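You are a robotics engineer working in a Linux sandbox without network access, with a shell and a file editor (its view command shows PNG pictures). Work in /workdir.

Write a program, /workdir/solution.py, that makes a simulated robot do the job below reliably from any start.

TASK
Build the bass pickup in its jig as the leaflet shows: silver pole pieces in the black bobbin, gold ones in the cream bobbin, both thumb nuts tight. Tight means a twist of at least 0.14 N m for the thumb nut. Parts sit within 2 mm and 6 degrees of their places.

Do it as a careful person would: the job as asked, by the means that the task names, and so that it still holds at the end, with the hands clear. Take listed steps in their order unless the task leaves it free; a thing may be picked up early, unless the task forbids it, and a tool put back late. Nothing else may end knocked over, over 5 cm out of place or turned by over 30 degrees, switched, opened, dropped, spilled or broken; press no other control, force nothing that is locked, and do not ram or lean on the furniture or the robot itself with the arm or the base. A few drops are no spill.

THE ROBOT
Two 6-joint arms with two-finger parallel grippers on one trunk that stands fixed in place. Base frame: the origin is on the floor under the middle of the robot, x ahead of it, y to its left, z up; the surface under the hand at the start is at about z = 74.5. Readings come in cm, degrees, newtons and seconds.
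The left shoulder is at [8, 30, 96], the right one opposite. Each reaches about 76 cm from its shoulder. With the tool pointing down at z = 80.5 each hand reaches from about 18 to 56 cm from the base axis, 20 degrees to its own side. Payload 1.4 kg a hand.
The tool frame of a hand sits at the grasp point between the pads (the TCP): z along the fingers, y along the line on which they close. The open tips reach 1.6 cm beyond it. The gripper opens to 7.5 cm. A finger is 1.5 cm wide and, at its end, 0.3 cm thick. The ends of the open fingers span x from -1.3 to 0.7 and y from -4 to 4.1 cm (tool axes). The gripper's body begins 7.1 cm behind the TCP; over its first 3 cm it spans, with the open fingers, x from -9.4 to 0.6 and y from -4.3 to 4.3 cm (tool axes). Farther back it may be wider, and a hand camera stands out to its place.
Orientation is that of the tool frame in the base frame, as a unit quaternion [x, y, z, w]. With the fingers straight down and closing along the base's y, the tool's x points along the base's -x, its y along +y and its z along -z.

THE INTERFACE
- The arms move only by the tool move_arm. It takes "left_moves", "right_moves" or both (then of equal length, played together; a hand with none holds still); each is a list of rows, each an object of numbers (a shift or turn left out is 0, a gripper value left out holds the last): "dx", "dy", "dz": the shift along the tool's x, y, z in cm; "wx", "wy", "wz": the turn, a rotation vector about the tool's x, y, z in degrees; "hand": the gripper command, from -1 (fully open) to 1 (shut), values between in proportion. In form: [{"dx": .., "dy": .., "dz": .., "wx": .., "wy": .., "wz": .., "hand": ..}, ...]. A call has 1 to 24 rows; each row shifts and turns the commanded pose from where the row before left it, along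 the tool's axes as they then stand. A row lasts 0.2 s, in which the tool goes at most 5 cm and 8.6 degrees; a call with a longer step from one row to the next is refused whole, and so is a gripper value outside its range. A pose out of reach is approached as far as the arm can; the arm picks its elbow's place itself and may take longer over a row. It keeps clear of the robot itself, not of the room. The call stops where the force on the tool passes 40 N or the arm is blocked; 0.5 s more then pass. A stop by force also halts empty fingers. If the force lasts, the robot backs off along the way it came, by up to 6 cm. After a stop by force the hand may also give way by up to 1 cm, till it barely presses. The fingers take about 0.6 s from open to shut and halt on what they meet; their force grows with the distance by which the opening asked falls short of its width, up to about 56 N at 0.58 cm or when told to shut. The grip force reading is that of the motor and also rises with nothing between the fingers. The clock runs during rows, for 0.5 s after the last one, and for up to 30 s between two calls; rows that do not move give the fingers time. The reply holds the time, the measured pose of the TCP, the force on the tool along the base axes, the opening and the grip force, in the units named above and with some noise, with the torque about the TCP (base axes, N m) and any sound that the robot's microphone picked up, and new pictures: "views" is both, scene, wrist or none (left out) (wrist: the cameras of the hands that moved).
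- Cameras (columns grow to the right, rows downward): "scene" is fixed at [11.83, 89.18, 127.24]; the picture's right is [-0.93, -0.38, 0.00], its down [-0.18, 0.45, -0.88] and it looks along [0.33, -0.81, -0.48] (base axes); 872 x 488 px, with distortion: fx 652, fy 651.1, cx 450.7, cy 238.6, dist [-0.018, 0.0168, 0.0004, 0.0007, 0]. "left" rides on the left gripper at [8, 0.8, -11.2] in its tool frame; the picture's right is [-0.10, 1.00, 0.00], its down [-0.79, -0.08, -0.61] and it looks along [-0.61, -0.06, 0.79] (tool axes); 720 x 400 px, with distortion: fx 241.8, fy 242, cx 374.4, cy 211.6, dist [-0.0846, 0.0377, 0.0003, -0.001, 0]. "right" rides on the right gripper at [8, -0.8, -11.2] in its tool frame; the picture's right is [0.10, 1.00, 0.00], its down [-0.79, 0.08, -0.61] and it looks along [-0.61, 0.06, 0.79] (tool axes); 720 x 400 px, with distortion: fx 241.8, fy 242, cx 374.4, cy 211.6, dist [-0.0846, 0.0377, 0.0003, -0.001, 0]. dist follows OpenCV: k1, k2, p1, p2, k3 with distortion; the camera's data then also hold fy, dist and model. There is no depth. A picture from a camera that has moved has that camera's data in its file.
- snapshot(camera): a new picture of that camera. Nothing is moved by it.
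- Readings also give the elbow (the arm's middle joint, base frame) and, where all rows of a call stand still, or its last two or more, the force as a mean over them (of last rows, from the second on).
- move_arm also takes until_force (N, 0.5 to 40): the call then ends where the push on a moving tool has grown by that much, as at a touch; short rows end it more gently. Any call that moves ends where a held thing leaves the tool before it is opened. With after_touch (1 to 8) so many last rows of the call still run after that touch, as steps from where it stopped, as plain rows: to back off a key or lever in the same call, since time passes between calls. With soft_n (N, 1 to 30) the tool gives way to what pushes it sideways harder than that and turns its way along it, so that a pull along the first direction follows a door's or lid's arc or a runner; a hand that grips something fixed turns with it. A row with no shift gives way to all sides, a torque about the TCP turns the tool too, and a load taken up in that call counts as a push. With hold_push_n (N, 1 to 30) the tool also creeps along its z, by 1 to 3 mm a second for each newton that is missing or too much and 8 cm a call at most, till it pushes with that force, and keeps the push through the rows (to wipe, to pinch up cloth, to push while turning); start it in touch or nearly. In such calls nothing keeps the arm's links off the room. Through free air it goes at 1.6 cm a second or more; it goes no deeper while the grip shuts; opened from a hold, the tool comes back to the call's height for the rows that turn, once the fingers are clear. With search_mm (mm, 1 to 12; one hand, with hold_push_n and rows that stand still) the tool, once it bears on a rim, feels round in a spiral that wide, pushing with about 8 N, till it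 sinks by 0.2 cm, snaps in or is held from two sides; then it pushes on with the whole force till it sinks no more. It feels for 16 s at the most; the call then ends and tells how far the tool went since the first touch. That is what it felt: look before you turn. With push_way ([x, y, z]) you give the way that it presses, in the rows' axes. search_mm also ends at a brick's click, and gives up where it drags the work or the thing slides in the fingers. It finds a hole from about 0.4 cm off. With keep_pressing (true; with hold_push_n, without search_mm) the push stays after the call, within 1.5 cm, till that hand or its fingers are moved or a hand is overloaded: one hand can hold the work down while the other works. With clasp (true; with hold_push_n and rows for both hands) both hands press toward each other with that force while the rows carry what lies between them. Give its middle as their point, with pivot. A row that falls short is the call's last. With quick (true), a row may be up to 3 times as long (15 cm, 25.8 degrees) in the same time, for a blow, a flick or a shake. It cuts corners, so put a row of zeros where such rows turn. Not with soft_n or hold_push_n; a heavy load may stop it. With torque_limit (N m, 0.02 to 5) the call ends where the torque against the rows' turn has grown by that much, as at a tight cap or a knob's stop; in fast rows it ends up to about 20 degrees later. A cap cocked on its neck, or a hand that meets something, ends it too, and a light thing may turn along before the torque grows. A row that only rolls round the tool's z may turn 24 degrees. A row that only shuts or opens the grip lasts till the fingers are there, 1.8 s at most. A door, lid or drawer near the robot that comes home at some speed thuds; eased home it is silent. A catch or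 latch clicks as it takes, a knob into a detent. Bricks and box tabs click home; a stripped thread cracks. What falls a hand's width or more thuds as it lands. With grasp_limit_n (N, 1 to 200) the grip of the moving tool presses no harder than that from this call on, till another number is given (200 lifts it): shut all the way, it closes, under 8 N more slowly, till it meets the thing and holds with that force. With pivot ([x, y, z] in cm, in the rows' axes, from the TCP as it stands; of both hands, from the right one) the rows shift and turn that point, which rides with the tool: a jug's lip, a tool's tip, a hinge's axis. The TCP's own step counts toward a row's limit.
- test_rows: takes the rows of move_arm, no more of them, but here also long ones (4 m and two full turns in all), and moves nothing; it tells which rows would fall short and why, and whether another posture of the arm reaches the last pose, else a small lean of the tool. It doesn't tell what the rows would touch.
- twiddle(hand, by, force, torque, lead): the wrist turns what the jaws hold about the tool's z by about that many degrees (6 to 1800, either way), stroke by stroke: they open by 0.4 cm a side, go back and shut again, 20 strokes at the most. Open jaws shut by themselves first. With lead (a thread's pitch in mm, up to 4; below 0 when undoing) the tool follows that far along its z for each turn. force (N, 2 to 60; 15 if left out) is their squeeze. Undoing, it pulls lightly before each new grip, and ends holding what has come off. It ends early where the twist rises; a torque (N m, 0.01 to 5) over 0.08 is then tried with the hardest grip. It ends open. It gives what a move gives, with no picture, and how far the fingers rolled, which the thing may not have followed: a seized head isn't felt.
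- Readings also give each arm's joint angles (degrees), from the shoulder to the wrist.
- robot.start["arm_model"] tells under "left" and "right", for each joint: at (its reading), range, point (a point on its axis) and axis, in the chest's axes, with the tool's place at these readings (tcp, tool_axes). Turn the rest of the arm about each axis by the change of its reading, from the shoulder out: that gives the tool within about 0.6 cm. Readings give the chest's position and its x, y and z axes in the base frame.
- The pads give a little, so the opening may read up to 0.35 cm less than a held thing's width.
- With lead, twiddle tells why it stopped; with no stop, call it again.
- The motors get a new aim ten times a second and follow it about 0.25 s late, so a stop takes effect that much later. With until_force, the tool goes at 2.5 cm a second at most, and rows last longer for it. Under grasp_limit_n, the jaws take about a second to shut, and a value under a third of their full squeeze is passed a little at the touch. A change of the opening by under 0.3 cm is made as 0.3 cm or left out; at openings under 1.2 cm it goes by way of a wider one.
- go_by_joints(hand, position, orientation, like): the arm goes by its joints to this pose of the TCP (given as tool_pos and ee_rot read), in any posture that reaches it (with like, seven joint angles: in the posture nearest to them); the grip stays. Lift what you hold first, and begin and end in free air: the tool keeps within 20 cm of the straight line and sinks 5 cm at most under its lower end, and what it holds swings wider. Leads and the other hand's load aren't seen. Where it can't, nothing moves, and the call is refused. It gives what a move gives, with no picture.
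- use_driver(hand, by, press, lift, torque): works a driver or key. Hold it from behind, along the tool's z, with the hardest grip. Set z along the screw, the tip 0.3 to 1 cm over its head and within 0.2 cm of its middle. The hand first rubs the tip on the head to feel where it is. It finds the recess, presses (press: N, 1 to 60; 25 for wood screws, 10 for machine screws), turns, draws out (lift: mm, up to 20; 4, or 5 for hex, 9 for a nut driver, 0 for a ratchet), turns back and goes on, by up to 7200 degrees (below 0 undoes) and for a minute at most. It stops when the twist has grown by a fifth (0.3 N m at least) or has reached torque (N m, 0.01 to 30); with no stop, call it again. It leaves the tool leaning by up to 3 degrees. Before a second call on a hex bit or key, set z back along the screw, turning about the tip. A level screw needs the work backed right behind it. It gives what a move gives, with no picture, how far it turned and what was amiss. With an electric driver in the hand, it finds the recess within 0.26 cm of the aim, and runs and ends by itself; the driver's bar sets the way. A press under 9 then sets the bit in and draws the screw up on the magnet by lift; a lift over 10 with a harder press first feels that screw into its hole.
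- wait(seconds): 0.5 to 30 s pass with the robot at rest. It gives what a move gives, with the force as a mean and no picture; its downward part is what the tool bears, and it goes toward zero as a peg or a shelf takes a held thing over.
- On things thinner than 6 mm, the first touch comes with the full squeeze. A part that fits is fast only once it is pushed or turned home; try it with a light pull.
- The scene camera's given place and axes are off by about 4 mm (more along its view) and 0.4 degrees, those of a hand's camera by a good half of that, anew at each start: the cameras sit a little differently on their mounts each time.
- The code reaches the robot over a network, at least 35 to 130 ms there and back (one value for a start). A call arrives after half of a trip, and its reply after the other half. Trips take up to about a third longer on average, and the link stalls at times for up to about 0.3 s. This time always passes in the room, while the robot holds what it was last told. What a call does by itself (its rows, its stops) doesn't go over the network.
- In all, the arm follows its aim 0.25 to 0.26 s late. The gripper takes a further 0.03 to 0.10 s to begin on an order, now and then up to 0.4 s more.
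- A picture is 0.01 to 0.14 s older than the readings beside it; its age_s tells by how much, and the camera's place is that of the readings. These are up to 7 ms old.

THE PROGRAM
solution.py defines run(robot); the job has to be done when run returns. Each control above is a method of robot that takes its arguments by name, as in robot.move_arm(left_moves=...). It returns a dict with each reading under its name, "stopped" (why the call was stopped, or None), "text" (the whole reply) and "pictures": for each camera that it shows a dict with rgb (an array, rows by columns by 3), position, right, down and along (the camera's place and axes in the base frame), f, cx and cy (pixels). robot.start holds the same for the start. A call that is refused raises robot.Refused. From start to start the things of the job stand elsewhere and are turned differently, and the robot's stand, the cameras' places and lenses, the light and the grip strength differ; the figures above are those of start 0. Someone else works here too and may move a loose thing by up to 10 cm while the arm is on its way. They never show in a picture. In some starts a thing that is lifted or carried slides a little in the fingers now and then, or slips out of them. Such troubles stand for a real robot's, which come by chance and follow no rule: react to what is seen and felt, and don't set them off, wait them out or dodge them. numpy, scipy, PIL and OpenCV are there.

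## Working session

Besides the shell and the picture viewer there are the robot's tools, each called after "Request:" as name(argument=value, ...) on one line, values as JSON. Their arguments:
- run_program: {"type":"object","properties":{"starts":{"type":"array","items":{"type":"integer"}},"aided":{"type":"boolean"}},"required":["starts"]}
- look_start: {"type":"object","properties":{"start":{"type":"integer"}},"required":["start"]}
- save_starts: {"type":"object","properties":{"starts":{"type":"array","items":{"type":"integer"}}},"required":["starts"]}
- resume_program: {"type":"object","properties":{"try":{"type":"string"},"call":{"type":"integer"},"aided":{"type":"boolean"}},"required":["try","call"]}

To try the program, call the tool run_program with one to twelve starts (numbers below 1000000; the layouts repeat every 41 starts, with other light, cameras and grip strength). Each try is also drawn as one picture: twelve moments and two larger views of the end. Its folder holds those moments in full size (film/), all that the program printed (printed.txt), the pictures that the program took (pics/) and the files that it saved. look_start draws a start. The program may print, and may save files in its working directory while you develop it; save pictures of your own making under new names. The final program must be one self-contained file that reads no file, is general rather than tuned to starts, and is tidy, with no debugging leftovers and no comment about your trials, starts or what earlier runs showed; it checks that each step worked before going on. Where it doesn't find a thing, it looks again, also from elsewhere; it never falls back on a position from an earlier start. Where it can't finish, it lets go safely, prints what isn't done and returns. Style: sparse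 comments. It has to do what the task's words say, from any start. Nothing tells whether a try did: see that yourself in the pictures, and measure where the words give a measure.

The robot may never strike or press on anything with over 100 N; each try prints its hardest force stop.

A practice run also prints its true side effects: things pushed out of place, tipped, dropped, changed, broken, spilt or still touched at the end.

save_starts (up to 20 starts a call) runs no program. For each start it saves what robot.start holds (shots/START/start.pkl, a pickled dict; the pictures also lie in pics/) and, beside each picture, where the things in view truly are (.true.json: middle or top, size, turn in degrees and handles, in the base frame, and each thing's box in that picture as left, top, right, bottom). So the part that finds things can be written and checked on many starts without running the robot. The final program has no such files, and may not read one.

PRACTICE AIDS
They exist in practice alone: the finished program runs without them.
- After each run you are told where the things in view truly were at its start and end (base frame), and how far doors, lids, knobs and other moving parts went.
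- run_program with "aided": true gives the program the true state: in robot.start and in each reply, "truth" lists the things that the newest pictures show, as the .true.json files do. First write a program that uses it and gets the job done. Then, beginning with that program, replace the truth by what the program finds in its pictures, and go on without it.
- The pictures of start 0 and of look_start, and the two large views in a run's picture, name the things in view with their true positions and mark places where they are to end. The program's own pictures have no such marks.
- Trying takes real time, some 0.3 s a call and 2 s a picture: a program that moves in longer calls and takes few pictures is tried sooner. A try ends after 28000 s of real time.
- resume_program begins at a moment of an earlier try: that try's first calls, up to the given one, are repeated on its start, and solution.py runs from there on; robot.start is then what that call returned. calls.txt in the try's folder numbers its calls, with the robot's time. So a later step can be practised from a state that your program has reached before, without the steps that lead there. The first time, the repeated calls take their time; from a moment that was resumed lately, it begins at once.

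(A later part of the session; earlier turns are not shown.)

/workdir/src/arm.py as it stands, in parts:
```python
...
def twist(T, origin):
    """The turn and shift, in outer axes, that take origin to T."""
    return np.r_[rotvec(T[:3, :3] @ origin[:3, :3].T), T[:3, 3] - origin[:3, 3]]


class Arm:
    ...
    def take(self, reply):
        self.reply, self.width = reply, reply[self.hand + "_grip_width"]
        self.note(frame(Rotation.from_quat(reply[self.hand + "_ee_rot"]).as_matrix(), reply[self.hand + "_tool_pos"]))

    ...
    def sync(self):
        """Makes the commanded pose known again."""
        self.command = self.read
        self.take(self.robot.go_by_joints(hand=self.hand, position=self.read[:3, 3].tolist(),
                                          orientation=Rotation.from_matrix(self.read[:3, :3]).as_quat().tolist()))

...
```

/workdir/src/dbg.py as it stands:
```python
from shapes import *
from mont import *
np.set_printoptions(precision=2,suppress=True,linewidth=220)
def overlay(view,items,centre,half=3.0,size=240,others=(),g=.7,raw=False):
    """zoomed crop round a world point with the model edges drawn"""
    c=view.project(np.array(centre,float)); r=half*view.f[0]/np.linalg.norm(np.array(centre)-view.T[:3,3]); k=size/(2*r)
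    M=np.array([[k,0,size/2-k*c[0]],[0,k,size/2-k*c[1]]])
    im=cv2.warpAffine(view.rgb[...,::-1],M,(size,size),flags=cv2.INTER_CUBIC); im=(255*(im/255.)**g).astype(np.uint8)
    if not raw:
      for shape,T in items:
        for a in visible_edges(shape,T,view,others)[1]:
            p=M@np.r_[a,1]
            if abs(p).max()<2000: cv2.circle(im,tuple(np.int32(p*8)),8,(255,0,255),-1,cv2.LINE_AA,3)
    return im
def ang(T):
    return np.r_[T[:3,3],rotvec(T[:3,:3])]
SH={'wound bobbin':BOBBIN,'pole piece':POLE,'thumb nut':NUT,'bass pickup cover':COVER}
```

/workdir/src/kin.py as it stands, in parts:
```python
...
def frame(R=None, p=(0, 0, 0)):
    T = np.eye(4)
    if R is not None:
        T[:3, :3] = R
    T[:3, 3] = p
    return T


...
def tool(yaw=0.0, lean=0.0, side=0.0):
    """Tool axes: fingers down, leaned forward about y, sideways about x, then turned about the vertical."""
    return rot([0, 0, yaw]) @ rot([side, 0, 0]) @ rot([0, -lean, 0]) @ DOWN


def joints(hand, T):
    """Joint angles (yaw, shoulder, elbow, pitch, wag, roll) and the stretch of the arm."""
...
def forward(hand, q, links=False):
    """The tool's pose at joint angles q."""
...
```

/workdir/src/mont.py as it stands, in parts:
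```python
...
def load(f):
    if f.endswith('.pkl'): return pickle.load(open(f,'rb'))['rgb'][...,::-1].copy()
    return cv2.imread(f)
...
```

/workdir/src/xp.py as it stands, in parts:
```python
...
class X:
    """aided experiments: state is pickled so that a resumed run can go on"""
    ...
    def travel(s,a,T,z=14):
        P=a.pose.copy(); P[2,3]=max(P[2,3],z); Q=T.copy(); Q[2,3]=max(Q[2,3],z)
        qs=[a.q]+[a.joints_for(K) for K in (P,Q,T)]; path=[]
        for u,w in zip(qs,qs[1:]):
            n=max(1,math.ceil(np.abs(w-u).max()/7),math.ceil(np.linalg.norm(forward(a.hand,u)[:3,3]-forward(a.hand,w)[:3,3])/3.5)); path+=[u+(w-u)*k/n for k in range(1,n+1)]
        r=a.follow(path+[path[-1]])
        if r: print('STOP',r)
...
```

Request:
run_program(starts=[2], aided=true)

```text
start 2: the program ran to its end; ended at 519 s after 609 calls; force stops 0; side effects: none; picture: runs/022_start2/film.png
truly, at the start (base frame, cm): wound bobbin middle [55.7, 19.0, 76.0], turned -97.0 degrees; pole piece middle [35.0, 9.7, 75.6], turned 120.0 degrees; pole piece middle [49.4, -6.3, 76.5], turned 97.0 degrees; pole piece middle [43.4, 19.8, 76.5], turned 109.0 degrees; pole piece middle [53.1, 34.0, 75.6], turned -61.0 degrees; wound bobbin middle [63.6, 9.0, 76.0], turned -177.0 degrees; pole piece middle [47.8, -32.2, 75.0], turned 179.0 degrees; pole piece middle [41.2, -20.0, 76.5], turned -74.0 degrees; pole piece middle [42.8, -17.6, 76.5], turned -13.0 degrees; pole piece middle [44.3, 28.5, 76.5], turned -124.0 degrees; bass pickup cover middle [64.4, -14.8, 76.4], turned 75.0 degrees; thumb nut middle [45.2, 0.9, 76.5], turned -107.0 degrees; thumb nut middle [54.4, -30.3, 76.5], turned -131.0 degrees; pickup baseplate middle [54.5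, 0.0, 78.2], turned -90.0 degrees; pickup kit board middle [54.5, 0.0, 76.1], turned -90.0 degrees
truly, at the end (base frame, cm): wound bobbin middle [55.7, 19.0, 76.0], turned -97.0 degrees; pole piece middle [35.0, 9.7, 75.6], turned 120.0 degrees; pole piece middle [49.4, -6.3, 76.5], turned 97.0 degrees; pole piece middle [43.4, 19.8, 76.5], turned 109.0 degrees; pole piece middle [53.1, 34.0, 75.6], turned -61.0 degrees; wound bobbin middle [63.6, 9.0, 76.0], turned -177.0 degrees; pole piece middle [47.8, -32.2, 75.0], turned 179.0 degrees; pole piece middle [41.2, -20.0, 76.5], turned -74.0 degrees; pole piece middle [42.8, -17.6, 76.5], turned -13.0 degrees; pole piece middle [44.3, 28.5, 76.5], turned -124.0 degrees; bass pickup cover middle [64.4, -14.8, 76.4], turned 75.0 degrees; thumb nut middle [45.2, 0.9, 76.5], turned -107.0 degrees; thumb nut middle [54.4, -30.3, 76.5], turned -131.0 degrees; yellow band t-shirt middle [56.2, 50.8, 78.0], its own corners (two of the hem, then the upper outer ends) [[60.4, 53.4, 74.6], [56.5, 49.7, 74.6], [44.9, 53.5, 74.6], [53.2, 54.4, 74.6]], the middle of its top edge [53.0, 52.9, 80.3], 16% lying open; pickup baseplate middle [54.5, 0.0, 78.2], turned -90.0 degrees; pickup kit board middle [54.5, 0.0, 76.1], turned -90.0 degrees
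```

```bash
cd /workdir; cat runs/022_start2/log.txt | tail -2; cat > tmp/a.py <<'E'
import sys; sys.path[:0]=['/workdir/src']
from xp import *
rec=pickle.load(open('runs/022_start2/rec.pkl','rb'))
for h in SIDE:
    R=[r for r in rec if r[0]==h]
    print(R[0][4],joints(h,R[0][3])[0])
    for r in R[:40:6]: print(np.array(r[4]),joints(h,r[3])[0],joints(h,r[5])[0],(r[5]-r[3])[:3,3]*10)
E
python tmp/a.py
```

```text
{'stopped': None, 'time_s': 518.5, 'left_tool_pos': [39.03, 29.54, 95.92], 'left_ee_rot': [-0.052, 0.998, -0.013, 0.028], 'left_ft_force': [2.6, -1.5, 0.4], 'left_mean force': [2.62, -0.18, 0.54], 'left_wrist_torque': [0.04, 0.05, 0.04], 'left_grip_width': 7.5, 'left_grip_force': 0.0, 'left_joint angles': [-0.6, 19.5, 0.0, 86.0, 71.3, 88.6, 5.4], 'left_elbow': [16.79, 30.11, 120.9], 'right_tool_pos': [39.21, -29.23, 95.99], 'right_ee_rot': [0.018, 1.0, 0.021, 0.008], 'right_ft_force': [1.6, 1.0, 0.3], 'right_mean force': [2.28, 1.07, 0.42], 'right_wrist_torque': [-0.03, 0.03, -0.01], 'right_grip_width': 7.5, 'right_grip_force': 0.1, 'right_joint angles': [-0.1, 22.2, 0.0, 82.4, 74.5, 87.6, 2.0], 'right_elbow': [17.99, -30.02, 120.4], "right joints allow a turn about the tool's z of": [120.0, -120.0], 'chest position': [0.0, 0.01, 95.99], 'chest axes': [[1.0, 0.0, 0.0], [0.0, 1.0, 0.0], [0.0, 0.0, 1.0]]}
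{'position': array([ 30.61,  29.85, 106.59]), 'right': array([-0.01,  1.  , -0.03]), 'down': array([0.75, 0.02, 0.66]), 'along': array([ 0.66, -0.02, -0.75]), 'f': 241.8, 'cx': 374.4, 'cy': 211.6, 'fy': 242.0, 'dist': array([-0.08,  0.04,  0.  , -0.  ,  0.  ]), 'model': 'radial', 'age_s': 0.018} ['stopped', 'text', 'taken', 'truth', 'pictures']
[24.7, 65.3, 0.0, 32.4, 69.9, 89.9, 10.6] [-24.7   65.26  32.4   69.89  -0.13  10.62]
[24.7 65.3  0.  32.4 69.9 89.9 10.6] [-24.7   65.26  32.4   69.89  -0.13  10.62] [-24.75  65.27  32.38  69.91  -0.06  10.56] [-0.13 -0.16 -0.03]
[24.6 65.3  0.  32.5 69.9 89.9 10.6] [-24.62  65.18  32.67  69.84  -0.08  10.53] [-24.62  65.22  32.54  69.95  -0.07  10.6 ] [-0.06 -0.    0.2 ]
[24.4 65.3  0.  32.2 70.  89.9 10.6] [-24.41  65.07  32.72  69.69  -0.02  10.66] [-24.39  65.47  31.94  70.12  -0.06  10.58] [ 0.37 -0.06 -0.06]
[24.5 65.3  0.  32.3 70.  89.9 10.6] [-24.49  65.5   31.87  70.22  -0.04  10.63] [-24.47  65.23  32.36  69.93  -0.05  10.59] [-0.07  0.24  0.14]
[24.6 65.3  0.  32.8 69.9 89.9 10.6] [-24.63  65.14  33.09  69.72  -0.01  10.77] [-24.59  65.43  32.45  70.13  -0.06  10.61] [0.25 0.27 0.3 ]
[24.7 65.3  0.  32.8 69.9 90.  10.5] [-24.67  65.21  33.01  69.83  -0.06  10.59] [-24.71  65.4   32.55  70.13  -0.03  10.53] [ 0.07 -0.21  0.39]
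[24.5 65.3  0.  31.7 70.3 90.  10.5] [-24.51  65.32  31.75  70.3    0.02  10.53] [-24.5   65.23  31.84  70.27  -0.    10.51] [-0.01  0.03  0.39]
[24.9, 71.0, 0.0, 18.9, 77.7, 88.6, 7.1] [24.88 71.55 17.67 78.42  1.48 -7.1 ]
[24.9 71.   0.  18.9 77.7 88.6  7.1] [24.88 71.55 17.67 78.42  1.48 -7.1 ] [24.95 70.9  19.02 77.65  1.38 -7.1 ] [-0.1   0.38 -0.14]
[25.1 70.9  0.  19.6 77.3 88.6  7.2] [25.09 71.2  19.08 77.58  1.52 -7.09] [25.1  70.66 20.1  76.99  1.36 -7.17] [ 0.28 -0.23  0.24]
[25.3 71.2  0.  17.8 78.2 88.5  7.1] [25.25 72.2  15.78 79.25  1.56 -7.13] [25.29 70.88 18.41 77.84  1.39 -7.1 ] [ 0.07 -0.16  0.24]
[25.1 71.1  0.  19.5 77.8 88.5  7. ] [25.1  72.15 17.47 78.85  1.46 -7.08] [25.12 71.23 19.27 77.85  1.41 -7.06] [0.06 0.01 0.16]
[25.  71.1  0.  19.9 77.3 88.5  7. ] [25.06 71.52 19.   77.72  1.39 -7.15] [25.07 71.   20.02 77.16  1.4  -7.06] [-0.04  0.03  0.07]
[24.9 71.1  0.  19.7 77.3 88.5  7.2] [24.91 70.9  19.98 77.12  1.46 -7.12] [24.94 70.45 20.92 76.61  1.4  -7.15] [-0.18  0.05 -0.17]
[24.8 69.3  0.  24.7 74.7 88.5  7.1] [24.84 69.52 24.21 74.99  1.43 -7.17] [24.88 69.18 24.98 74.57  1.46 -7.13] [-0.41  0.26 -0.38]
```

```bash
cd /workdir; cat > tmp/a.py <<'E'
import sys; sys.path[:0]=['/workdir/src']
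from xp import *
rec=pickle.load(open('runs/022_start2/rec.pkl','rb'))
def qj(h,a):
    s=SIDE[h]; return np.array([-s*a[0],a[1],a[3],a[4],-s*(90-a[5]),s*a[6]])
import matplotlib
E
python tmp/a.py 2>&1 | tail -1; cat > tmp/a.py <<'E'
import sys; sys.path[:0]=['/workdir/src']
from xp import *
rec=pickle.load(open('runs/022_start2/rec.pkl','rb'))
def qj(h,a):
    s=SIDE[h]; return np.array([-s*a[0],a[1],a[3],a[4],-s*(90-a[5]),s*a[6]])
for h in SIDE:
    R=[r for r in rec if r[0]==h]
    D=np.array([twist(r[3],forward(h,qj(h,r[4]))) for r in R])*[1,1,1,10,10,10]; print(h,D.mean(0),D.std(0))
    for j in range(6):
        S=[r for r in R if r[1]==f'j{j}']; Q=np.array([qj(h,r[4]) for r in S]); C=np.array([joints(h,r[2])[0] for r in S])
        print(j,'q  ',' '.join('%d'%round(10*v) for v in Q[:,j]-Q[0,j])); print('  lead',' '.join('%d'%round(10*v) for v in (C-Q)[:,j]),'| others ptp',np.ptp(Q,axis=0))
    for j in range(6):
        S=[r for r in R if r[1]==f'b{j}']; Q=np.array([qj(h,r[4]) for r in S]); C=np.array([joints(h,r[2])[0] for r in S])
        print('b',j,(C-Q)[:,j],np.ptp(Q,axis=0))
E
python tmp/a.py
```

```text
ModuleNotFoundError: No module named 'matplotlib'
left [-0.    0.    0.02 -0.03 -0.03 -0.01] [0.06 0.06 0.06 0.2  0.28 0.33]
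0 q   0 0 0 0 1 1 1 2 2 2 3 3 3 3 3 3 3 3 2 2 2 2 2 1 1 1 1 1 0 0 0 0 0 1 1 1
  lead 1 1 2 2 2 2 3 2 3 3 3 3 3 2 2 1 1 0 1 0 0 -1 -1 -1 -1 -2 -2 -3 -2 -3 -2 -2 -1 -2 -1 -1 | others ptp [0.3 0.2 1.2 0.4 0.1 0.1]
1 q   0 0 6 6 6 7 8 10 10 16 16 17 17 17 17 17 14 14 13 14 13 10 10 10 10 -3 -3 -2 -3 -5 -5 -5 -6 -6 -6 -5
  lead 1 2 -2 -1 1 1 2 1 3 -2 0 0 -1 -3 -4 -6 -4 -6 -6 -9 -9 -8 -9 -11 -12 -1 -2 -5 -5 -5 -3 -2 1 2 4 4 | others ptp [0.2 2.3 4.  1.9 0.1 0.1]
2 q   0 4 4 0 2 2 -5 -5 2 2 -13 -13 -20 -19 -19 -19 -3 -3 -5 -6 -12 -9 -10 -10 -7 -5 -21 -12 -10 -11 -11 -10 -9 -6 -2 -2
  lead -6 -9 -8 -2 -3 -2 6 7 2 3 19 20 26 24 23 21 4 3 4 4 8 4 4 3 -1 -5 10 0 -3 -3 -2 -2 -2 -4 -6 -5 | others ptp [0.3 1.1 2.5 1.7 0.2 0.1]
3 q   0 -3 -3 -3 -3 -3 -5 -5 -5 4 4 5 5 9 9 2 4 13 13 13 1 2 -8 -8 -6 -11 -11 -8 -16 -16 -20 -19 -21 -21 -12 -14
  lead -7 -3 -2 0 1 2 5 6 8 0 1 1 0 -5 -6 -1 -4 -14 -15 -16 -6 -8 1 0 -3 0 -1 -5 2 1 6 6 9 10 3 6 | others ptp [0.2 0.7 4.5 3.4 0.1 0. ]
4 q   0 0 2 2 2 2 2 2 2 8 8 8 8 8 8 8 8 7 7 7 7 4 4 4 4 4 0 0 0 0 0 0 0 0 0 1
  lead 1 2 1 2 4 5 6 7 8 4 5 6 5 4 2 1 0 0 -1 -3 -4 -2 -3 -4 -6 -7 -4 -5 -6 -8 -6 -5 -4 -3 -2 -1 | others ptp [0.1 0.1 2.  0.7 0.8 0.1]
5 q   0 0 4 4 4 5 5 6 6 13 13 13 13 13 13 13 12 13 11 11 11 11 6 6 6 2 1 1 1 -2 -2 -3 -2 -2 -2 -2
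  lead 2 4 1 3 4 5 6 7 8 3 4 6 4 3 1 0 -1 -3 -3 -4 -6 -7 -4 -5 -7 -4 -5 -6 -8 -6 -5 -2 -2 0 1 3 | others ptp [0.2 0.3 2.5 1.1 0.2 1.6]
b 0 [ 0.32  0.42  0.42  0.52 -0.38 -0.28 -0.48 -0.28] [0.7 0.3 2.3 1.  0.1 0.2]
b 1 [ 1.42  0.22  0.92  1.92 -1.18 -0.68 -1.18 -1.38] [0.2 2.8 4.  2.2 0.1 0.2]
b 2 [-0.03  1.27  2.37  1.57  0.47  1.07  1.27 -0.93] [0.2 1.2 2.8 1.3 0.1 0. ]
b 3 [-0.22 -0.22 -0.52 -1.02 -1.32 -0.42 -1.52 -1.72] [0.1 0.9 2.1 1.2 0.1 0.1]
b 4 [ 0.56  0.46  0.76  0.46 -0.64 -0.54 -0.44 -0.74] [0.2 0.5 2.4 1.3 1.2 0.1]
b 5 [ 0.49  0.49  0.39  0.49 -0.51 -0.41 -0.41 -0.51] [0.1 0.5 2.1 1.3 0.2 1. ]
right [-0.01  0.   -0.01 -0.   -0.04 -0.  ] [0.06 0.06 0.06 0.21 0.28 0.28]
0 q   0 0 0 0 0 1 2 2 2 2 3 4 4 3 4 4 4 4 2 3 2 2 2 2 1 1 1 1 1 0 0 0 0 1 0 1
  lead 1 2 2 3 3 3 2 3 3 4 3 3 2 3 1 1 0 0 1 0 0 0 -1 -1 -1 -1 -2 -2 -3 -2 -2 -1 -1 -1 0 0 | others ptp [0.4 1.3 5.6 2.9 0.1 0.2]
1 q   0 11 10 12 12 12 19 22 21 21 22 39 39 40 45 58 52 31 32 35 28 28 28 29 28 30 32 41 17 9 9 -1 4 7 6 5
  lead 20 10 13 12 14 15 10 8 11 12 13 -3 -4 -7 -13 -28 -23 -4 -6 -11 -5 -7 -8 -11 -11 -15 -18 -29 -6 0 2 13 10 8 11 13 | others ptp [ 0.8  5.9 10.9  6.1  0.3  0.2]
2 q   0 -2 -2 -1 21 6 6 8 26 26 26 1 -9 -9 -18 -8 -9 -19 -19 1 9 -11 -11 1 1 -21 -23 -10 -10 -33 -33 -33 3 -4 -6 5
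  lead -16 -13 -12 -11 -32 -16 -15 -16 -32 -31 -30 -4 5 4 12 0 0 9 8 -13 -23 -4 -5 -18 -19 1 2 -12 -13 9 10 11 -24 -16 -12 -22 | others ptp [0.2 1.5 5.9 2.3 0.1 0.1]
3 q   0 0 0 -20 0 -11 -2 -5 -5 9 9 6 6 15 15 21 22 35 18 21 22 -12 -9 -6 -23 -23 -13 -13 -15 -7 -12 -12 -25 -8 -9 -7
  lead 0 1 2 23 4 17 9 13 14 1 3 7 6 -5 -6 -13 -15 -29 -14 -18 -20 13 9 4 20 19 8 7 7 -2 4 6 20 4 6 5 | others ptp [0.6 3.3 9.2 6.  0.2 0.1]
4 q   0 1 1 3 3 3 3 9 8 8 8 8 8 8 8 8 8 8 8 7 8 7 4 4 4 4 1 1 -1 -1 -1 -1 -1 0 0 0
  lead 2 2 3 3 4 5 6 1 4 5 6 7 6 5 4 2 1 0 -1 -1 -4 -4 -2 -3 -4 -6 -4 -5 -4 -5 -4 -3 -2 -2 0 1 | others ptp [0.2 1.3 4.5 2.1 1.  0.1]
5 q   0 2 2 2 5 5 8 8 11 10 13 14 14 14 13 13 11 11 11 10 9 9 6 6 6 1 1 0 0 -5 -5 -5 -5 -4 -2 -2
  lead 2 1 3 4 3 4 3 4 3 5 4 4 3 1 1 -1 0 -2 -3 -4 -4 -6 -4 -6 -7 -4 -5 -6 -7 -4 -2 -1 1 1 1 2 | others ptp [0.3 2.3 8.3 3.9 0.2 1.9]
b 0 [ 0.45  0.45  0.55  0.55 -0.25 -0.35 -0.55 -0.25] [0.8 0.9 6.  3.  0.1 0.3]
b 1 [ 1.12  1.32  2.02  1.52  1.72  2.02 -2.28 -1.98] [0.2 4.2 7.7 3.9 0.  0.1]
b 2 [ 0.87 -0.23 -4.13 -0.93 -1.23 -2.23 -4.93 -3.13] [0.2 3.  5.6 2.9 0.2 0.2]
b 3 [ 0.64  1.74  2.04  1.34  0.04 -2.76 -0.06  1.04] [0.6 4.1 8.7 4.5 0.2 0.1]
b 4 [ 0.28  0.48  0.38  0.38 -0.32 -0.72 -0.42 -0.62] [0.3 1.7 5.  2.7 1.  0.1]
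b 5 [ 0.34  0.54  0.34  0.44 -0.46 -0.26 -0.36 -0.26] [0.2 0.9 3.9 2.  0.3 0.9]
```

```bash
cd /workdir; cat > tmp/a.py <<'E'
import sys; sys.path[:0]=['/workdir/src']
from xp import *
rec=pickle.load(open('runs/022_start2/rec.pkl','rb'))
for h in SIDE:
    R=[r for r in rec if r[0]==h]
    a=np.radians(-24.7*SIDE[h]); M=np.array([[np.cos(a),np.sin(a),0],[-np.sin(a),np.cos(a),0],[0,0,1]])
    for tag in ('j0','j4','j5','j3','j1') if h=='left' else ('j0','j5'):
        S=[r for r in R if r[1]==tag]; P=np.array([M@(r[3][:3,3]-S[0][3][:3,3]) for r in S])*100; C=np.array([M@(r[2][:3,3]-S[0][3][:3,3]) for r in S])*100
        for k,n in enumerate('rlz'): print(h,tag,n,' '.join('%d'%round(v) for v in P[:,k]))
    for j in range(6):
        S=[r for r in R if r[1]==f'b{j}']; E=np.array([M@(r[3]-r[2])[:3,3] for r in S])*10; print('b',j,E[:4].mean(0),E[:4].std(0),E[4:].mean(0),E[4:].std(0))
E
python tmp/a.py
```

```text
left j0 r 0 0 0 0 6 4 -7 -7 -7 -7 -7 -4 1 1 0 0 0 0 2 2 2 -16 -16 -16 -16 -16 -18 8 -20 -20 -20 -20 16 14 13 13
left j0 l 0 0 1 1 9 10 10 15 15 23 28 33 30 30 29 29 29 24 22 22 22 14 14 9 9 9 10 9 3 5 5 5 8 10 9 9
left j0 z 0 -2 -2 -2 7 3 -5 -8 -7 -8 -8 -8 3 3 2 3 3 3 3 3 3 -19 -20 -20 -20 -20 -19 33 -20 -23 -23 -23 23 24 21 21
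left j4 r 0 0 4 7 7 7 7 7 8 19 18 18 18 28 37 37 37 36 37 5 5 8 -5 -6 -5 -5 -5 -9 -16 -15 -16 -16 -16 -16 -13 8
left j4 l 0 0 -2 3 3 3 3 3 9 14 17 17 17 14 18 18 18 20 20 13 18 14 9 10 6 6 1 -6 -8 -7 -2 -2 -2 -2 0 -2
left j4 z 0 0 23 27 28 28 29 28 28 47 47 47 47 67 73 73 73 74 73 32 32 37 17 17 16 17 19 -2 -12 -12 -11 -11 -11 -11 -13 19
left j5 r 0 0 1 1 1 -19 -20 -11 -10 15 15 15 15 15 15 18 -10 -10 8 15 16 16 8 -16 -17 -18 -14 -14 -14 -15 -15 -13 20 23 23 23
left j5 l 0 0 -5 -5 -5 -1 -2 5 5 -5 -4 -4 -4 -9 -9 -1 -10 -9 5 -8 -8 -8 -5 -5 -1 -4 0 0 0 -1 -1 3 17 6 6 6
left j5 z 0 0 0 0 0 -28 -28 -22 -21 33 33 33 33 34 34 44 -11 -13 9 39 41 41 22 -15 -17 -18 -13 -13 -13 -12 -13 -11 57 57 57 57
left j3 r 0 -8 -9 -26 -27 -37 -56 -56 -56 -53 -53 -54 -54 -33 -33 -44 -19 7 5 5 -25 -28 -28 -28 3 15 17 41 31 30 -2 2 -3 -4 5 -5
left j3 l 0 -2 -1 -2 -1 -3 -6 -6 -6 -1 -1 -6 -8 -4 -4 -8 -11 -10 -6 -6 -14 -3 -8 -8 -5 -8 -2 -6 -9 -13 -13 -11 -12 -13 -12 -7
left j3 z 0 -23 -24 -39 -43 -53 -72 -71 -70 -18 -19 -20 -20 23 24 -24 16 56 52 52 -34 -40 -68 -66 -24 -26 -24 18 -31 -32 -76 -75 -79 -81 -32 -46
left j1 r 0 -2 -2 -3 -12 -12 -22 10 -9 -2 -7 -27 2 2 2 1 -25 -18 -10 -12 -13 -13 -21 -1 3 -3 -5 -4 20 6 5 5 -11 -23 3 4
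left j1 l 0 -15 -8 -9 -11 -12 -5 -10 -10 -6 -12 -5 -9 -11 -10 -11 -9 -4 -14 -11 -15 -10 -17 -13 -13 -11 -13 -4 -12 -13 -10 -10 -13 -19 -18 -11
left j1 z 0 1 2 2 -42 -45 -62 -33 -63 -61 -67 -108 -68 -69 -67 -44 -123 -107 -95 -91 -100 -96 -102 -61 -38 -22 -25 -24 25 11 9 9 -15 -28 21 19
b 0 [-0.81 -3.18 -1.5 ] [1.15 0.6  2.39] [1.1  3.62 2.93] [1.61 0.88 3.6 ]
b 1 [1.46 0.46 7.06] [0.87 0.53 0.96] [-2.28  1.33 -9.84] [2.19 0.72 5.31]
b 2 [1.31 0.81 2.13] [1.62 0.45 3.93] [-1.92  0.5  -1.76] [2.   0.24 4.27]
b 3 [1.1  0.43 0.08] [1.49 0.29 2.38] [-1.04  1.    0.34] [1.18 0.16 3.1 ]
b 4 [-0.63 -0.81 -2.8 ] [1.11 0.32 2.73] [-0.87  2.04 -2.17] [1.28 0.39 2.73]
b 5 [-1.04  1.13 -3.03] [0.76 0.28 2.03] [-1.05  0.91 -0.57] [1.21 0.41 2.42]
right j0 r 0 -10 -10 -32 -32 -21 -4 12 10 10 10 12 11 10 -6 -9 -28 -28 -23 -23 -8 -8 -8 -11 -13 -13 -13 -9 -9 -7 -8 -8 -22 -29 -29 -14
right j0 l 0 6 6 3 3 13 20 14 15 15 29 38 37 31 39 40 34 34 19 29 24 21 19 19 15 15 15 13 10 2 2 2 6 13 4 9
right j0 z 0 -27 -28 -87 -87 -70 -30 28 24 24 23 28 25 28 -8 -16 -42 -42 -44 -40 -30 -37 -35 -53 -55 -54 -54 -43 -43 -43 -43 -43 -72 -102 -101 -64
right j5 r 0 -21 -48 -31 -30 -11 -4 -4 -15 -17 -19 -19 -19 -19 -19 -19 -20 -20 -20 -58 -66 -66 -14 -10 -10 -8 -8 1 1 -25 -25 -6 -1 -1 -14 -14
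right j5 l 0 12 6 14 11 6 5 5 5 4 12 0 0 0 0 0 2 2 2 -3 -9 -10 4 4 4 8 8 9 9 6 6 17 7 -3 10 10
right j5 z 0 -56 -130 -102 -100 -36 -25 -26 -44 -46 -43 -47 -47 -47 -47 -47 -50 -51 -51 -140 -156 -157 -36 -31 -31 -12 -12 -4 -3 -89 -90 -6 4 1 -47 -48
b 0 [ 0.01 -4.83  1.43] [1.78 0.59 4.82] [-1.82  3.05 -3.45] [2.22 1.02 7.29]
b 1 [0.55 0.64 6.04] [0.39 0.33 4.52] [ -2.55   0.34 -10.82] [0.62 0.35 3.56]
b 2 [-0.83  0.99 -2.71] [0.6  0.47 2.15] [-2.2   0.74 -3.37] [0.53 0.6  1.  ]
b 3 [-0.8   0.88 -1.43] [1.11 0.18 4.17] [-0.31  0.18  1.43] [1.28 1.97 5.42]
b 4 [-2.11 -0.78 -2.85] [0.78 1.1  2.86] [-1.18  1.6  -0.73] [0.89 0.58 1.93]
b 5 [-2.26  0.86 -5.97] [0.41 0.5  1.34] [-2.46  0.43 -4.78] [1.99 0.34 5.98]
```

```bash
cd /workdir; cat > tmp/a.py <<'E'
import sys; sys.path[:0]=['/workdir/src']
from xp import *
rec=pickle.load(open('runs/022_start2/rec.pkl','rb'))
def qj(h,a):
    s=SIDE[h]; return np.array([-s*a[0],a[1],a[3],a[4],-s*(90-a[5]),s*a[6]])
for h in SIDE:
    R=[r for r in rec if r[0]==h and r[1] in('j0','j4','j5','j1','j3')]
    C=np.array([r[2] for r in R]); Q=np.array([qj(h,r[4]) for r in R]); q0,d0=joints(h,C); e=(Q-q0)[:,2]
    de=np.diff(e)
    for ps in (0,.01,.02,.05,.1,.2):
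        out=[]
        for qs in (0,1e-4,1e-3,2e-3,5e-3,1e-2):
            K=C.copy()
            if ps: K[:,:3,3]=np.round(K[:,:3,3]/ps)*ps
            if qs: K[:,:3,:3]=Rotation.from_quat(np.round(Rotation.from_matrix(K[:,:3,:3]).as_quat()/qs)*qs).as_matrix()
            p=joints(h,K)[1]-d0
            out.append(np.corrcoef(np.diff(p),de)[0,1] if ps or qs else 0)
        print(h,ps,np.array(out))
    for tag in ('j5','j4','j0'):
        S=[r for r in rec if r[0]==h and r[1]==tag]; E=np.array([qj(h,r[4])[2] for r in S]); E=np.round((E-E[0])*10).astype(int)
        print(tag,'up  ',E[:12]); print('   down',E[22::-1][:11],' neg',E[23:30],E[35:29:-1])
E
python tmp/a.py
```

```text
left 0 [ 0.    0.21 -0.08  0.1  -0.24  0.08]
left 0.01 [-0.03  0.06 -0.09  0.09 -0.24  0.08]
left 0.02 [ 0.1   0.15 -0.02  0.12 -0.22  0.08]
left 0.05 [-0.01  0.01 -0.06  0.08 -0.23  0.07]
left 0.1 [ 0.1   0.12  0.07  0.15 -0.18  0.1 ]
left 0.2 [-0.15 -0.14 -0.16 -0.07 -0.27 -0.  ]
j5 up   [ 0  0 -1 -1 -1  7  7  4  4 -8 -8 -8]
   down [ -5 -10 -10 -10  -2   3   3 -10  -8  -8  -8]  neg [3 3 3 2 2 2 2] [-18 -18 -18 -18   2   2]
j4 up   [  0   0  -6  -7  -7  -7  -7  -7  -7 -11 -11 -11]
   down [ -4  -8  -9  -7 -17 -17 -17 -17 -17 -16 -11]  neg [-4 -4 -4 -4  2  3  3] [-3  3  3  3  3  3]
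j0 up   [ 0  0  0  0 -1 -1  1  1  1  1  1  0]
   down [ 4  4 -2 -2 -1 -2 -2 -2 -2 -2 -2]  neg [ 4  4  4  4 -7  5  4] [-5 -5 -5 -6  4  4]
right 0 [ 0.    0.22  0.03  0.04 -0.05 -0.2 ]
right 0.01 [ 0.02  0.1   0.04  0.05 -0.05 -0.2 ]
right 0.02 [-0.13 -0.08 -0.04  0.01 -0.06 -0.21]
right 0.05 [ 0.04  0.05  0.05  0.05 -0.04 -0.19]
right 0.1 [ 0.03  0.05  0.04  0.06 -0.02 -0.18]
right 0.2 [-0.03 -0.02 -0.02 -0.   -0.06 -0.18]
j5 up   [ 0 18 48 39 39 24 22 22 27 27 27 27]
   down [53 83 83 58 28 28 28 27 27 27 27]  neg [53 53 44 44 33 33 57] [19 19  5  8 11 57]
j4 up   [ 0 16 15 15 -8 -8 -8 -8 -2 -2 13 13]
   down [-25 -17 -17 -14 -11  -8  -8  13  13  13  13]  neg [-25 -25 -25 -25 -25 -25 -25] [-29 -26 -26 -23 -25 -25]
j0 up   [  0   6   6  21  21  17   7 -10 -11 -11 -11 -11]
   down [  5   5   5   6   6   7   7   1  -1 -12 -11]  neg [11 10 10 10  7  7  8] [35 44 44 28  8  8]
```

```bash
cd /workdir; cat > solution.py <<'E'
import sys
sys.path.insert(0,'/workdir/src')
from xp import *
def run(robot):
    x=X(robot); rec=[]; rng=np.random.default_rng(0)
    for h in ('left',):
      a=x.A[h]
      def rep(tag):
        r=a.reply; rec.append((h,tag,a.command.copy(),a.read.copy(),r[h+'_joint angles'],r['time_s']))
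      def gbj(q):
        T=forward(h,q); a.command=T; a.take(x.go_by_joints(hand=h,position=T[:3,3].tolist(),orientation=Rotation.from_matrix(T[:3,:3]).as_quat().tolist()))
      x.travel(a,frame(tool(-20*SIDE[h],10),(-2,8*SIDE[h],9))); a.sync(); c0=joints(h,a.command)[0]
      for j,st in ((0,.05),(1,.15),(2,.12),(3,.12),(4,.12),(5,.15)):
        c=c0.copy()
        for k in range(36):
            c[j]+=st*(1 if k<12 or k>=30 else -1); gbj(c); rep(f'j{j}')
      print(a.reply['text'])
    pickle.dump(rec,open('rec.pkl','wb'))
    sys.stdout=x.out
E
cat > tmp/a.py <<'E'
import sys; sys.path[:0]=['/workdir/src']
from xp import *
rec=pickle.load(open('runs/023_start2/rec.pkl','rb'))
def qj(h,a):
    s=SIDE[h]; return np.array([-s*a[0],a[1],a[3],a[4],-s*(90-a[5]),s*a[6]])
h='left'; R=rec
a=np.radians(-24.7*SIDE[h]); M=np.array([[np.cos(a),np.sin(a),0],[-np.sin(a),np.cos(a),0],[0,0,1]])
for j in range(6):
    S=[r for r in R if r[1]==f'j{j}']; Q=np.array([qj(h,r[4]) for r in S]); C=np.array([joints(h,r[2])[0] for r in S])
    print(j,'q  ',' '.join('%d'%round(10*v) for v in Q[:,j]-Q[0,j])); print('  lead',' '.join('%d'%round(10*v) for v in (C-Q)[:,j]),'| others ptp',np.ptp(Q,axis=0),S[-1][5]-S[0][5])
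    P=np.array([M@(r[3][:3,3]-S[0][3][:3,3]) for r in S])*100
    for k,n in enumerate('rlz'): print('  ',n,' '.join('%d'%round(v) for v in P[:,k]))
E
```

```text
(no output)
```

Request:
run_program(starts=[2], aided=true)

```text
start 2: the program ran to its end; ended at 175 s after 220 calls; force stops 0; side effects: none; picture: runs/023_start2/film.png
truly, at the start (base frame, cm): wound bobbin middle [55.7, 19.0, 76.0], turned -97.0 degrees; pole piece middle [35.0, 9.7, 75.6], turned 120.0 degrees; pole piece middle [49.4, -6.3, 76.5], turned 97.0 degrees; pole piece middle [43.4, 19.8, 76.5], turned 109.0 degrees; pole piece middle [53.1, 34.0, 75.6], turned -61.0 degrees; wound bobbin middle [63.6, 9.0, 76.0], turned -177.0 degrees; pole piece middle [47.8, -32.2, 75.0], turned 179.0 degrees; pole piece middle [41.2, -20.0, 76.5], turned -74.0 degrees; pole piece middle [42.8, -17.6, 76.5], turned -13.0 degrees; pole piece middle [44.3, 28.5, 76.5], turned -124.0 degrees; bass pickup cover middle [64.4, -14.8, 76.4], turned 75.0 degrees; thumb nut middle [45.2, 0.9, 76.5], turned -107.0 degrees; thumb nut middle [54.4, -30.3, 76.5], turned -131.0 degrees; pickup baseplate middle [54.5, 0.0, 78.2], turned -90.0 degrees; pickup kit board middle [54.5, 0.0, 76.1], turned -90.0 degrees
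truly, at the end (base frame, cm): wound bobbin middle [55.7, 19.0, 76.0], turned -97.0 degrees; pole piece middle [35.0, 9.7, 75.6], turned 120.0 degrees; pole piece middle [49.4, -6.3, 76.5], turned 97.0 degrees; pole piece middle [43.4, 19.8, 76.5], turned 109.0 degrees; pole piece middle [53.1, 34.0, 75.6], turned -61.0 degrees; wound bobbin middle [63.6, 9.0, 76.0], turned -177.0 degrees; pole piece middle [47.8, -32.2, 75.0], turned 179.0 degrees; pole piece middle [41.2, -20.0, 76.5], turned -74.0 degrees; pole piece middle [42.8, -17.6, 76.5], turned -13.0 degrees; pole piece middle [44.3, 28.5, 76.5], turned -124.0 degrees; bass pickup cover middle [64.4, -14.8, 76.4], turned 75.0 degrees; thumb nut middle [45.2, 0.9, 76.5], turned -107.0 degrees; thumb nut middle [54.4, -30.3, 76.5], turned -131.0 degrees; pickup baseplate middle [54.5, 0.0, 78.2], turned -90.0 degrees; pickup kit board middle [54.5, 0.0, 76.1], turned -90.0 degrees; pickup leaflet middle [82.7, -9.0, 87.8], turned -91.0 degrees
```

```bash
cd /workdir; python tmp/a.py; head -3 runs/023_start2/log.txt
```

```text
0 q   0 0 1 1 2 2 2 2 3 3 3 3 3 3 3 3 2 2 2 1 1 1 1 1 1 0 0 0 0 0 0 0 0 1 1 1
  lead 1 1 1 1 1 1 2 2 2 2 3 3 3 2 2 1 2 1 1 1 1 0 0 -1 -1 -1 -1 -2 -2 -3 -2 -2 -1 -2 -1 -1 | others ptp [0.3 0.1 0.8 0.3 0.2 0.2] 27.1
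   r 0 0 1 1 3 3 3 3 4 1 -1 -1 -1 -1 -1 -1 -2 3 3 3 3 2 3 -1 -6 -5 -5 -5 -6 -6 -6 -6 -6 5 5 8
   l 0 0 10 9 13 13 16 15 18 18 26 26 26 25 25 25 18 18 18 13 13 10 9 4 10 -1 0 0 -5 -5 -5 -5 -4 3 4 8
   z 0 0 -1 0 2 1 1 3 3 -2 -1 -1 -1 0 -1 -1 4 10 10 9 9 9 9 0 -11 -8 -9 -9 -10 -10 -10 -10 -9 18 19 22
1 q   0 0 0 0 1 1 1 1 1 8 10 10 11 10 10 11 11 11 11 11 12 11 12 11 10 5 5 5 2 2 2 1 1 1 0 1
  lead 0 2 3 5 5 7 8 10 11 6 5 7 4 4 2 0 -2 -3 -5 -6 -9 -9 -12 -12 -13 -9 -11 -12 -11 -12 -11 -8 -7 -5 -3 -2 | others ptp [0.3 1.2 3.5 1.9 0.2 0.1] 27.0
   r 0 0 0 -13 -14 -12 -18 -17 -24 -17 -19 -24 -21 -20 -15 1 7 6 -15 -19 -6 -2 3 7 -1 -27 -27 19 14 -3 -3 -14 -7 -14 -14 -17
   l 0 -3 -14 -5 -4 -5 -3 -3 -17 -7 9 -9 -3 -4 7 -3 -5 -7 -6 -6 -11 -1 -7 -2 -10 -7 -5 -5 11 -3 -1 9 -6 -4 -8 -10
   z 0 1 -2 -31 -39 -37 -53 -55 -70 -63 -70 -84 -79 -77 -69 -38 -20 -10 -71 -75 -45 -38 -22 -22 -29 -35 -38 39 50 25 23 -10 2 -19 -32 -38
2 q   0 6 6 6 6 3 2 2 18 15 15 18 16 16 7 -13 3 1 1 -22 -22 7 2 -7 -7 -9 -25 -34 -29 -17 -16 -16 7 0 0 14
  lead -4 -8 -7 -6 -5 -1 2 3 -12 -8 -7 -8 -8 -9 -1 18 1 1 0 22 21 -9 -6 2 1 2 17 24 18 5 5 6 -15 -7 -6 -19 | others ptp [0.2 0.6 5.2 2.  0.1 0. ] 27.099999999999994
   r 0 -6 -8 -5 -6 -13 -9 -9 -48 -45 -44 -49 -44 -44 -23 6 -26 -25 -24 22 22 -7 2 24 25 27 55 61 44 36 36 36 -8 7 6 -21
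   l 0 -3 1 4 4 -6 1 1 -2 -2 -3 -6 -5 -5 -2 6 -3 1 1 1 0 -3 0 -2 3 -1 -1 11 6 1 2 2 3 -1 -2 -5
   z 0 -22 -24 -20 -22 -20 -9 -10 -77 -64 -63 -76 -68 -66 -26 40 -25 -22 -21 56 61 -25 -8 35 37 42 97 121 93 45 48 46 -27 3 2 -49
3 q   0 0 12 12 11 7 7 14 14 14 20 20 20 23 13 14 14 23 23 0 1 1 1 6 12 12 12 -6 -5 -2 -2 -8 -8 2 2 -3
  lead 5 6 -5 -4 -2 4 5 -1 0 1 -3 -2 -3 -8 1 -1 -2 -12 -14 8 6 5 4 -3 -10 -11 -12 5 2 -2 -1 7 8 -1 0 6 | others ptp [0.1 0.9 4.2 3.1 0.1 0. ] 27.400000000000006
   r 0 -1 -5 -4 -13 -47 -47 -40 -39 -39 -42 -43 -43 -27 -47 -43 -43 6 7 -28 -19 7 8 33 41 44 44 8 7 34 34 2 2 38 39 2
   l 0 0 4 5 4 -2 -2 3 1 1 5 2 2 3 2 5 5 7 7 7 -2 2 2 3 7 4 4 -1 0 3 3 0 1 0 1 0
   z 0 -2 34 35 23 -32 -33 8 10 9 36 37 37 66 1 5 6 83 85 -22 -2 26 27 79 88 92 92 -22 -26 23 24 -29 -30 52 54 -7
4 q   0 0 0 1 1 0 2 2 5 5 5 7 7 6 6 6 5 6 6 6 6 4 5 5 3 3 3 0 0 0 0 0 -1 0 0 0
  lead 0 1 3 3 4 6 5 7 5 6 7 6 5 5 4 3 2 0 -1 -2 -3 -3 -5 -6 -5 -6 -8 -6 -7 -8 -7 -6 -4 -3 -2 -1 | others ptp [0.3 0.3 2.  1.1 0.8 0.1] 27.10000000000001
   r 0 1 1 24 26 24 -5 -5 -6 -4 -4 7 9 8 6 9 10 10 10 10 10 -8 -1 -1 20 24 24 26 27 27 27 27 28 29 25 25
   l 0 0 3 2 2 20 4 4 22 16 16 22 15 19 19 15 17 18 18 12 12 28 15 13 21 12 12 2 -6 -2 -2 -2 -3 0 1 1
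   z 0 0 0 66 68 68 20 19 16 21 21 37 38 38 36 46 48 47 47 46 46 0 19 19 66 73 73 75 74 76 76 76 79 77 75 76
5 q   0 0 3 2 2 5 5 7 8 8 10 13 13 13 12 12 12 10 10 10 10 5 5 5 5 0 0 0 -5 -5 -5 -5 -4 -4 -4 -4
  lead 1 3 1 4 5 4 5 5 5 7 6 5 3 2 1 0 -2 -1 -3 -4 -6 -2 -4 -5 -7 -3 -5 -6 -3 -4 -3 -1 -1 1 2 4 | others ptp [0.2 0.2 2.4 1.2 0.1 1.8] 27.400000000000006
   r 0 0 -8 -19 -19 -18 -18 -30 -7 -7 6 8 7 7 7 7 7 9 9 10 10 -20 -15 -14 -14 -16 -17 -17 -19 -18 -18 -18 -18 -18 -18 -18
   l 0 0 -2 -1 -1 -6 -6 1 -2 -2 -7 -10 -10 -10 -11 -11 -11 -6 -6 3 -1 2 0 0 0 1 1 1 8 8 8 8 3 3 3 3
   z 0 0 -30 -42 -42 -32 -32 -85 -26 -26 -1 9 10 10 10 10 10 19 19 23 17 -19 -12 -11 -11 -13 -14 -14 -18 -16 -16 -16 -15 -15 -15 -15
time_s: 175.4
left_tool_pos: [53.06, 7.5, 86.23]
left_ee_rot: [0.126, 0.985, -0.033, 0.111]
```

```bash
cd /workdir; cat runs/016_start0/solution.py; grep -v '^  v' runs/016_start0/log.txt | cut -c1-200 | head -30; cat > tmp/a.py <<'E'
import sys; sys.path[:0]=['/workdir/src']
from xp import *
E=[]
for i in range(44):
    s=pickle.load(open(f'shots/{i}/start.pkl','rb'))
    for h in SIDE:
        a=s[h+'_joint angles']; k=SIDE[h]; q=np.array([-k*a[0],a[1],a[3],a[4],-k*(90-a[5]),k*a[6]])
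        E.append(np.r_[forward(h,q)[:3,3]-s[h+'_tool_pos'],s[h+'_tool_pos']])
E=np.array(E); print(np.abs(E).max(0),E[0::2].min(0),E[0::2].max(0),E[1::2].min(0),E[1::2].max(0))
E
python tmp/a.py
```

```text
import sys
sys.path.insert(0,'/workdir/src')
from xp import *
from clear import *
def run(robot):
    x=X(robot,'/workdir/runs/015_start0/seated.state'); a=x.A['left']
    a.line(up(a.pose,4)); a.grip(3.0)
    T=frame(None,(-11.68,10.09,1.1)); G=frame(tool(0,15),(0,0,0)); G[:3,3]=np.array([0,0,.45])-G[:3,:3]@[0,0,1.6]
    x.travel(a,up(T@G,4),9); v=x.look(a,'hover'); a.line(up(T@G,1.3)); v2=x.look(a,'low'); print(twist(a.pose,T@G))
    a.line(T@G,.4); print(twist(a.pose,T@G)); x.look(a,'around'); a.grip(0,15); x.show(a,'grip'); v=x.look(a,'gripped'); p=x.true('pole piece',T[:3,3]); print(p)
    H=inv(v.tool)@T; H[1,3]=0; print(ang(H)); a.line(up(a.pose,5)); v=x.look(a,'lifted'); print(ang(v.tool@H),x.true('pole piece',v.tool[:3,3]))
    hole=frame(None,(-ROW,.95,3.6+1.1)); tip=move(H,[0,0,-1.1])
    x.travel(a,up(hole,1)@inv(H),9); v=x.look(a,'over'); print(ang(v.tool@H),x.true('pole piece',v.tool[:3,3]))
    x.keep['H']=H; x.save('over')
    def sink(dz):
        here=move(a.pose,tip); q=a.q.copy(); q[1]+=dz/(move(a.tool_at(q+[0,1,0,0,0,0]),tip)-here)[2]; return q
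    for dx,dy in ((0,0),(.1,0),(-.1,0),(0,.1),(0,-.1),(.18,0),(-.18,0),(0,.18),(0,-.18)):
        goal=frame(None,(dx+.08,dy+0,0))@hole
        a.line(up(goal,.6)@inv(H)); x.look(a,'hover'); ok=a.settle(move(goal,[0,0,-1.1+.3]),tip,(.05,.05,.15),8); print('== try',dx,dy,ok,move(a.pose,tip)-[-ROW,.95,3.6])
        q0=a.q.copy(); q1=sink(-1.0)
        for k in (.25,.5,.9,1.4):
            a.follow([q0+(q1-q0)*k],free=False); print('     ',k,move(a.pose,tip)-[-ROW,.95,3.6],a.reply['left_ft_force'])
        v=x.look(a,'pressed'); print('   seen',move(a.pose,tip)-[-ROW,.95,3.6],x.true('pole piece',v.tool[:3,3]),x.true('wound bobbin',v.tool[:3,3]))
        a.line(up(a.pose,4.4-move(a.pose,tip)[2]),.4)
    sys.stdout=x.out
[ 0.22  0.5  -0.16 -0.26  0.04  1.09]
[ 0.12  0.51  0.02 -0.13  0.01 -0.12]
grip t 126.1 tcp [-12.27  10.12   2.83] cmd-read [-0.15  0.08 -0.35] F [0.1, 0.0, 1.1] w 0.8 35.5 []
(array([-11.7,  10.1,   1.1]), np.float64(68.0), 1)
[  -0.11    0.      1.82   -0.27 -165.53   -0.33]
[-11.71  10.13   6.31  -0.09  -0.23   0.  ] (array([-11.7,  10.1,   6.3]), np.float64(68.0), 1)
[-1.09  0.88  5.87 -0.43 -0.15  0.25] (array([-1.1,  0.8,  5.8]), np.float64(68.0), 0)
STATE over call 134
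== try 0 0 False [ 0.02 -0.01  0.33]
      0.25 [ 0.04 -0.04  0.29] [0.3, -0.9, 2.0]
      0.5 [-0.09  0.06 -0.01] [-4.8, 2.8, 2.9]
      0.9 [-0.1   0.04  0.01] [0.4, 1.1, 3.0]
      1.4 [-0.11  0.07 -0.04] [-6.0, 2.7, 4.2]
   seen [-0.12  0.04  0.02] (array([-1.3,  0.9,  4.7]), np.float64(68.0), 2) (array([-1.2,  0. ,  2.9]), np.float64(0.0), 0)
== try 0.1 0 True [ 0.14 -0.05  0.39]
      0.25 [ 0.04 -0.04  0.09] [-7.0, 3.5, 0.3]
      0.5 [ 0.04 -0.09  0.11] [-2.8, 2.0, 0.3]
      0.9 [-0.06 -0.01 -0.37] [-5.1, 3.2, 1.9]
      1.4 [-0.06  0.03 -0.66] [-2.3, 1.1, 0.2]
   seen [-0.02  0.04 -0.67] (array([-1.2,  0.9,  4. ]), np.float64(68.0), 1) (array([-1.2,  0. ,  2.9]), np.float64(0.0), 0)
== try -0.1 0 True [-0.   -0.03  0.33]
      0.25 [ 0.   -0.01  0.32] [-0.6, 0.5, 1.8]
      0.5 [-0.13  0.04 -0.01] [-4.2, 2.6, 0.4]
      0.9 [-0.16  0.03 -0.04] [0.4, -0.1, 3.1]
      1.4 [-0.16  0.05 -0.08] [-2.6, 0.7, 4.8]
   seen [-0.13  0.08  0.02] (array([-1.3,  1. ,  4.7]), np.float64(68.0), 1) (array([-1.2,  0. ,  2.9]), np.float64(0.0), 0)
== try 0 0.1 False [0.08 0.02 0.25]
      0.25 [-0.04  0.05  0.09] [-2.5, 1.5, -0.2]
      0.5 [-0.03  0.06 -0.11] [-7.2, 2.3, -0.4]
      0.9 [-0.04  0.06 -0.29] [-1.6, 0.9, 1.0]
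[  0.05   0.05   0.06  39.83  47.86 103.24] [-0.05 -0.03 -0.04 23.9  -2.56 98.58] [  0.03   0.05   0.06  33.72  47.86 103.17] [ -0.04  -0.04  -0.03  25.15 -47.27  88.45] [  0.05   0.05   0.05  39.83  -1.04 103.24]
```

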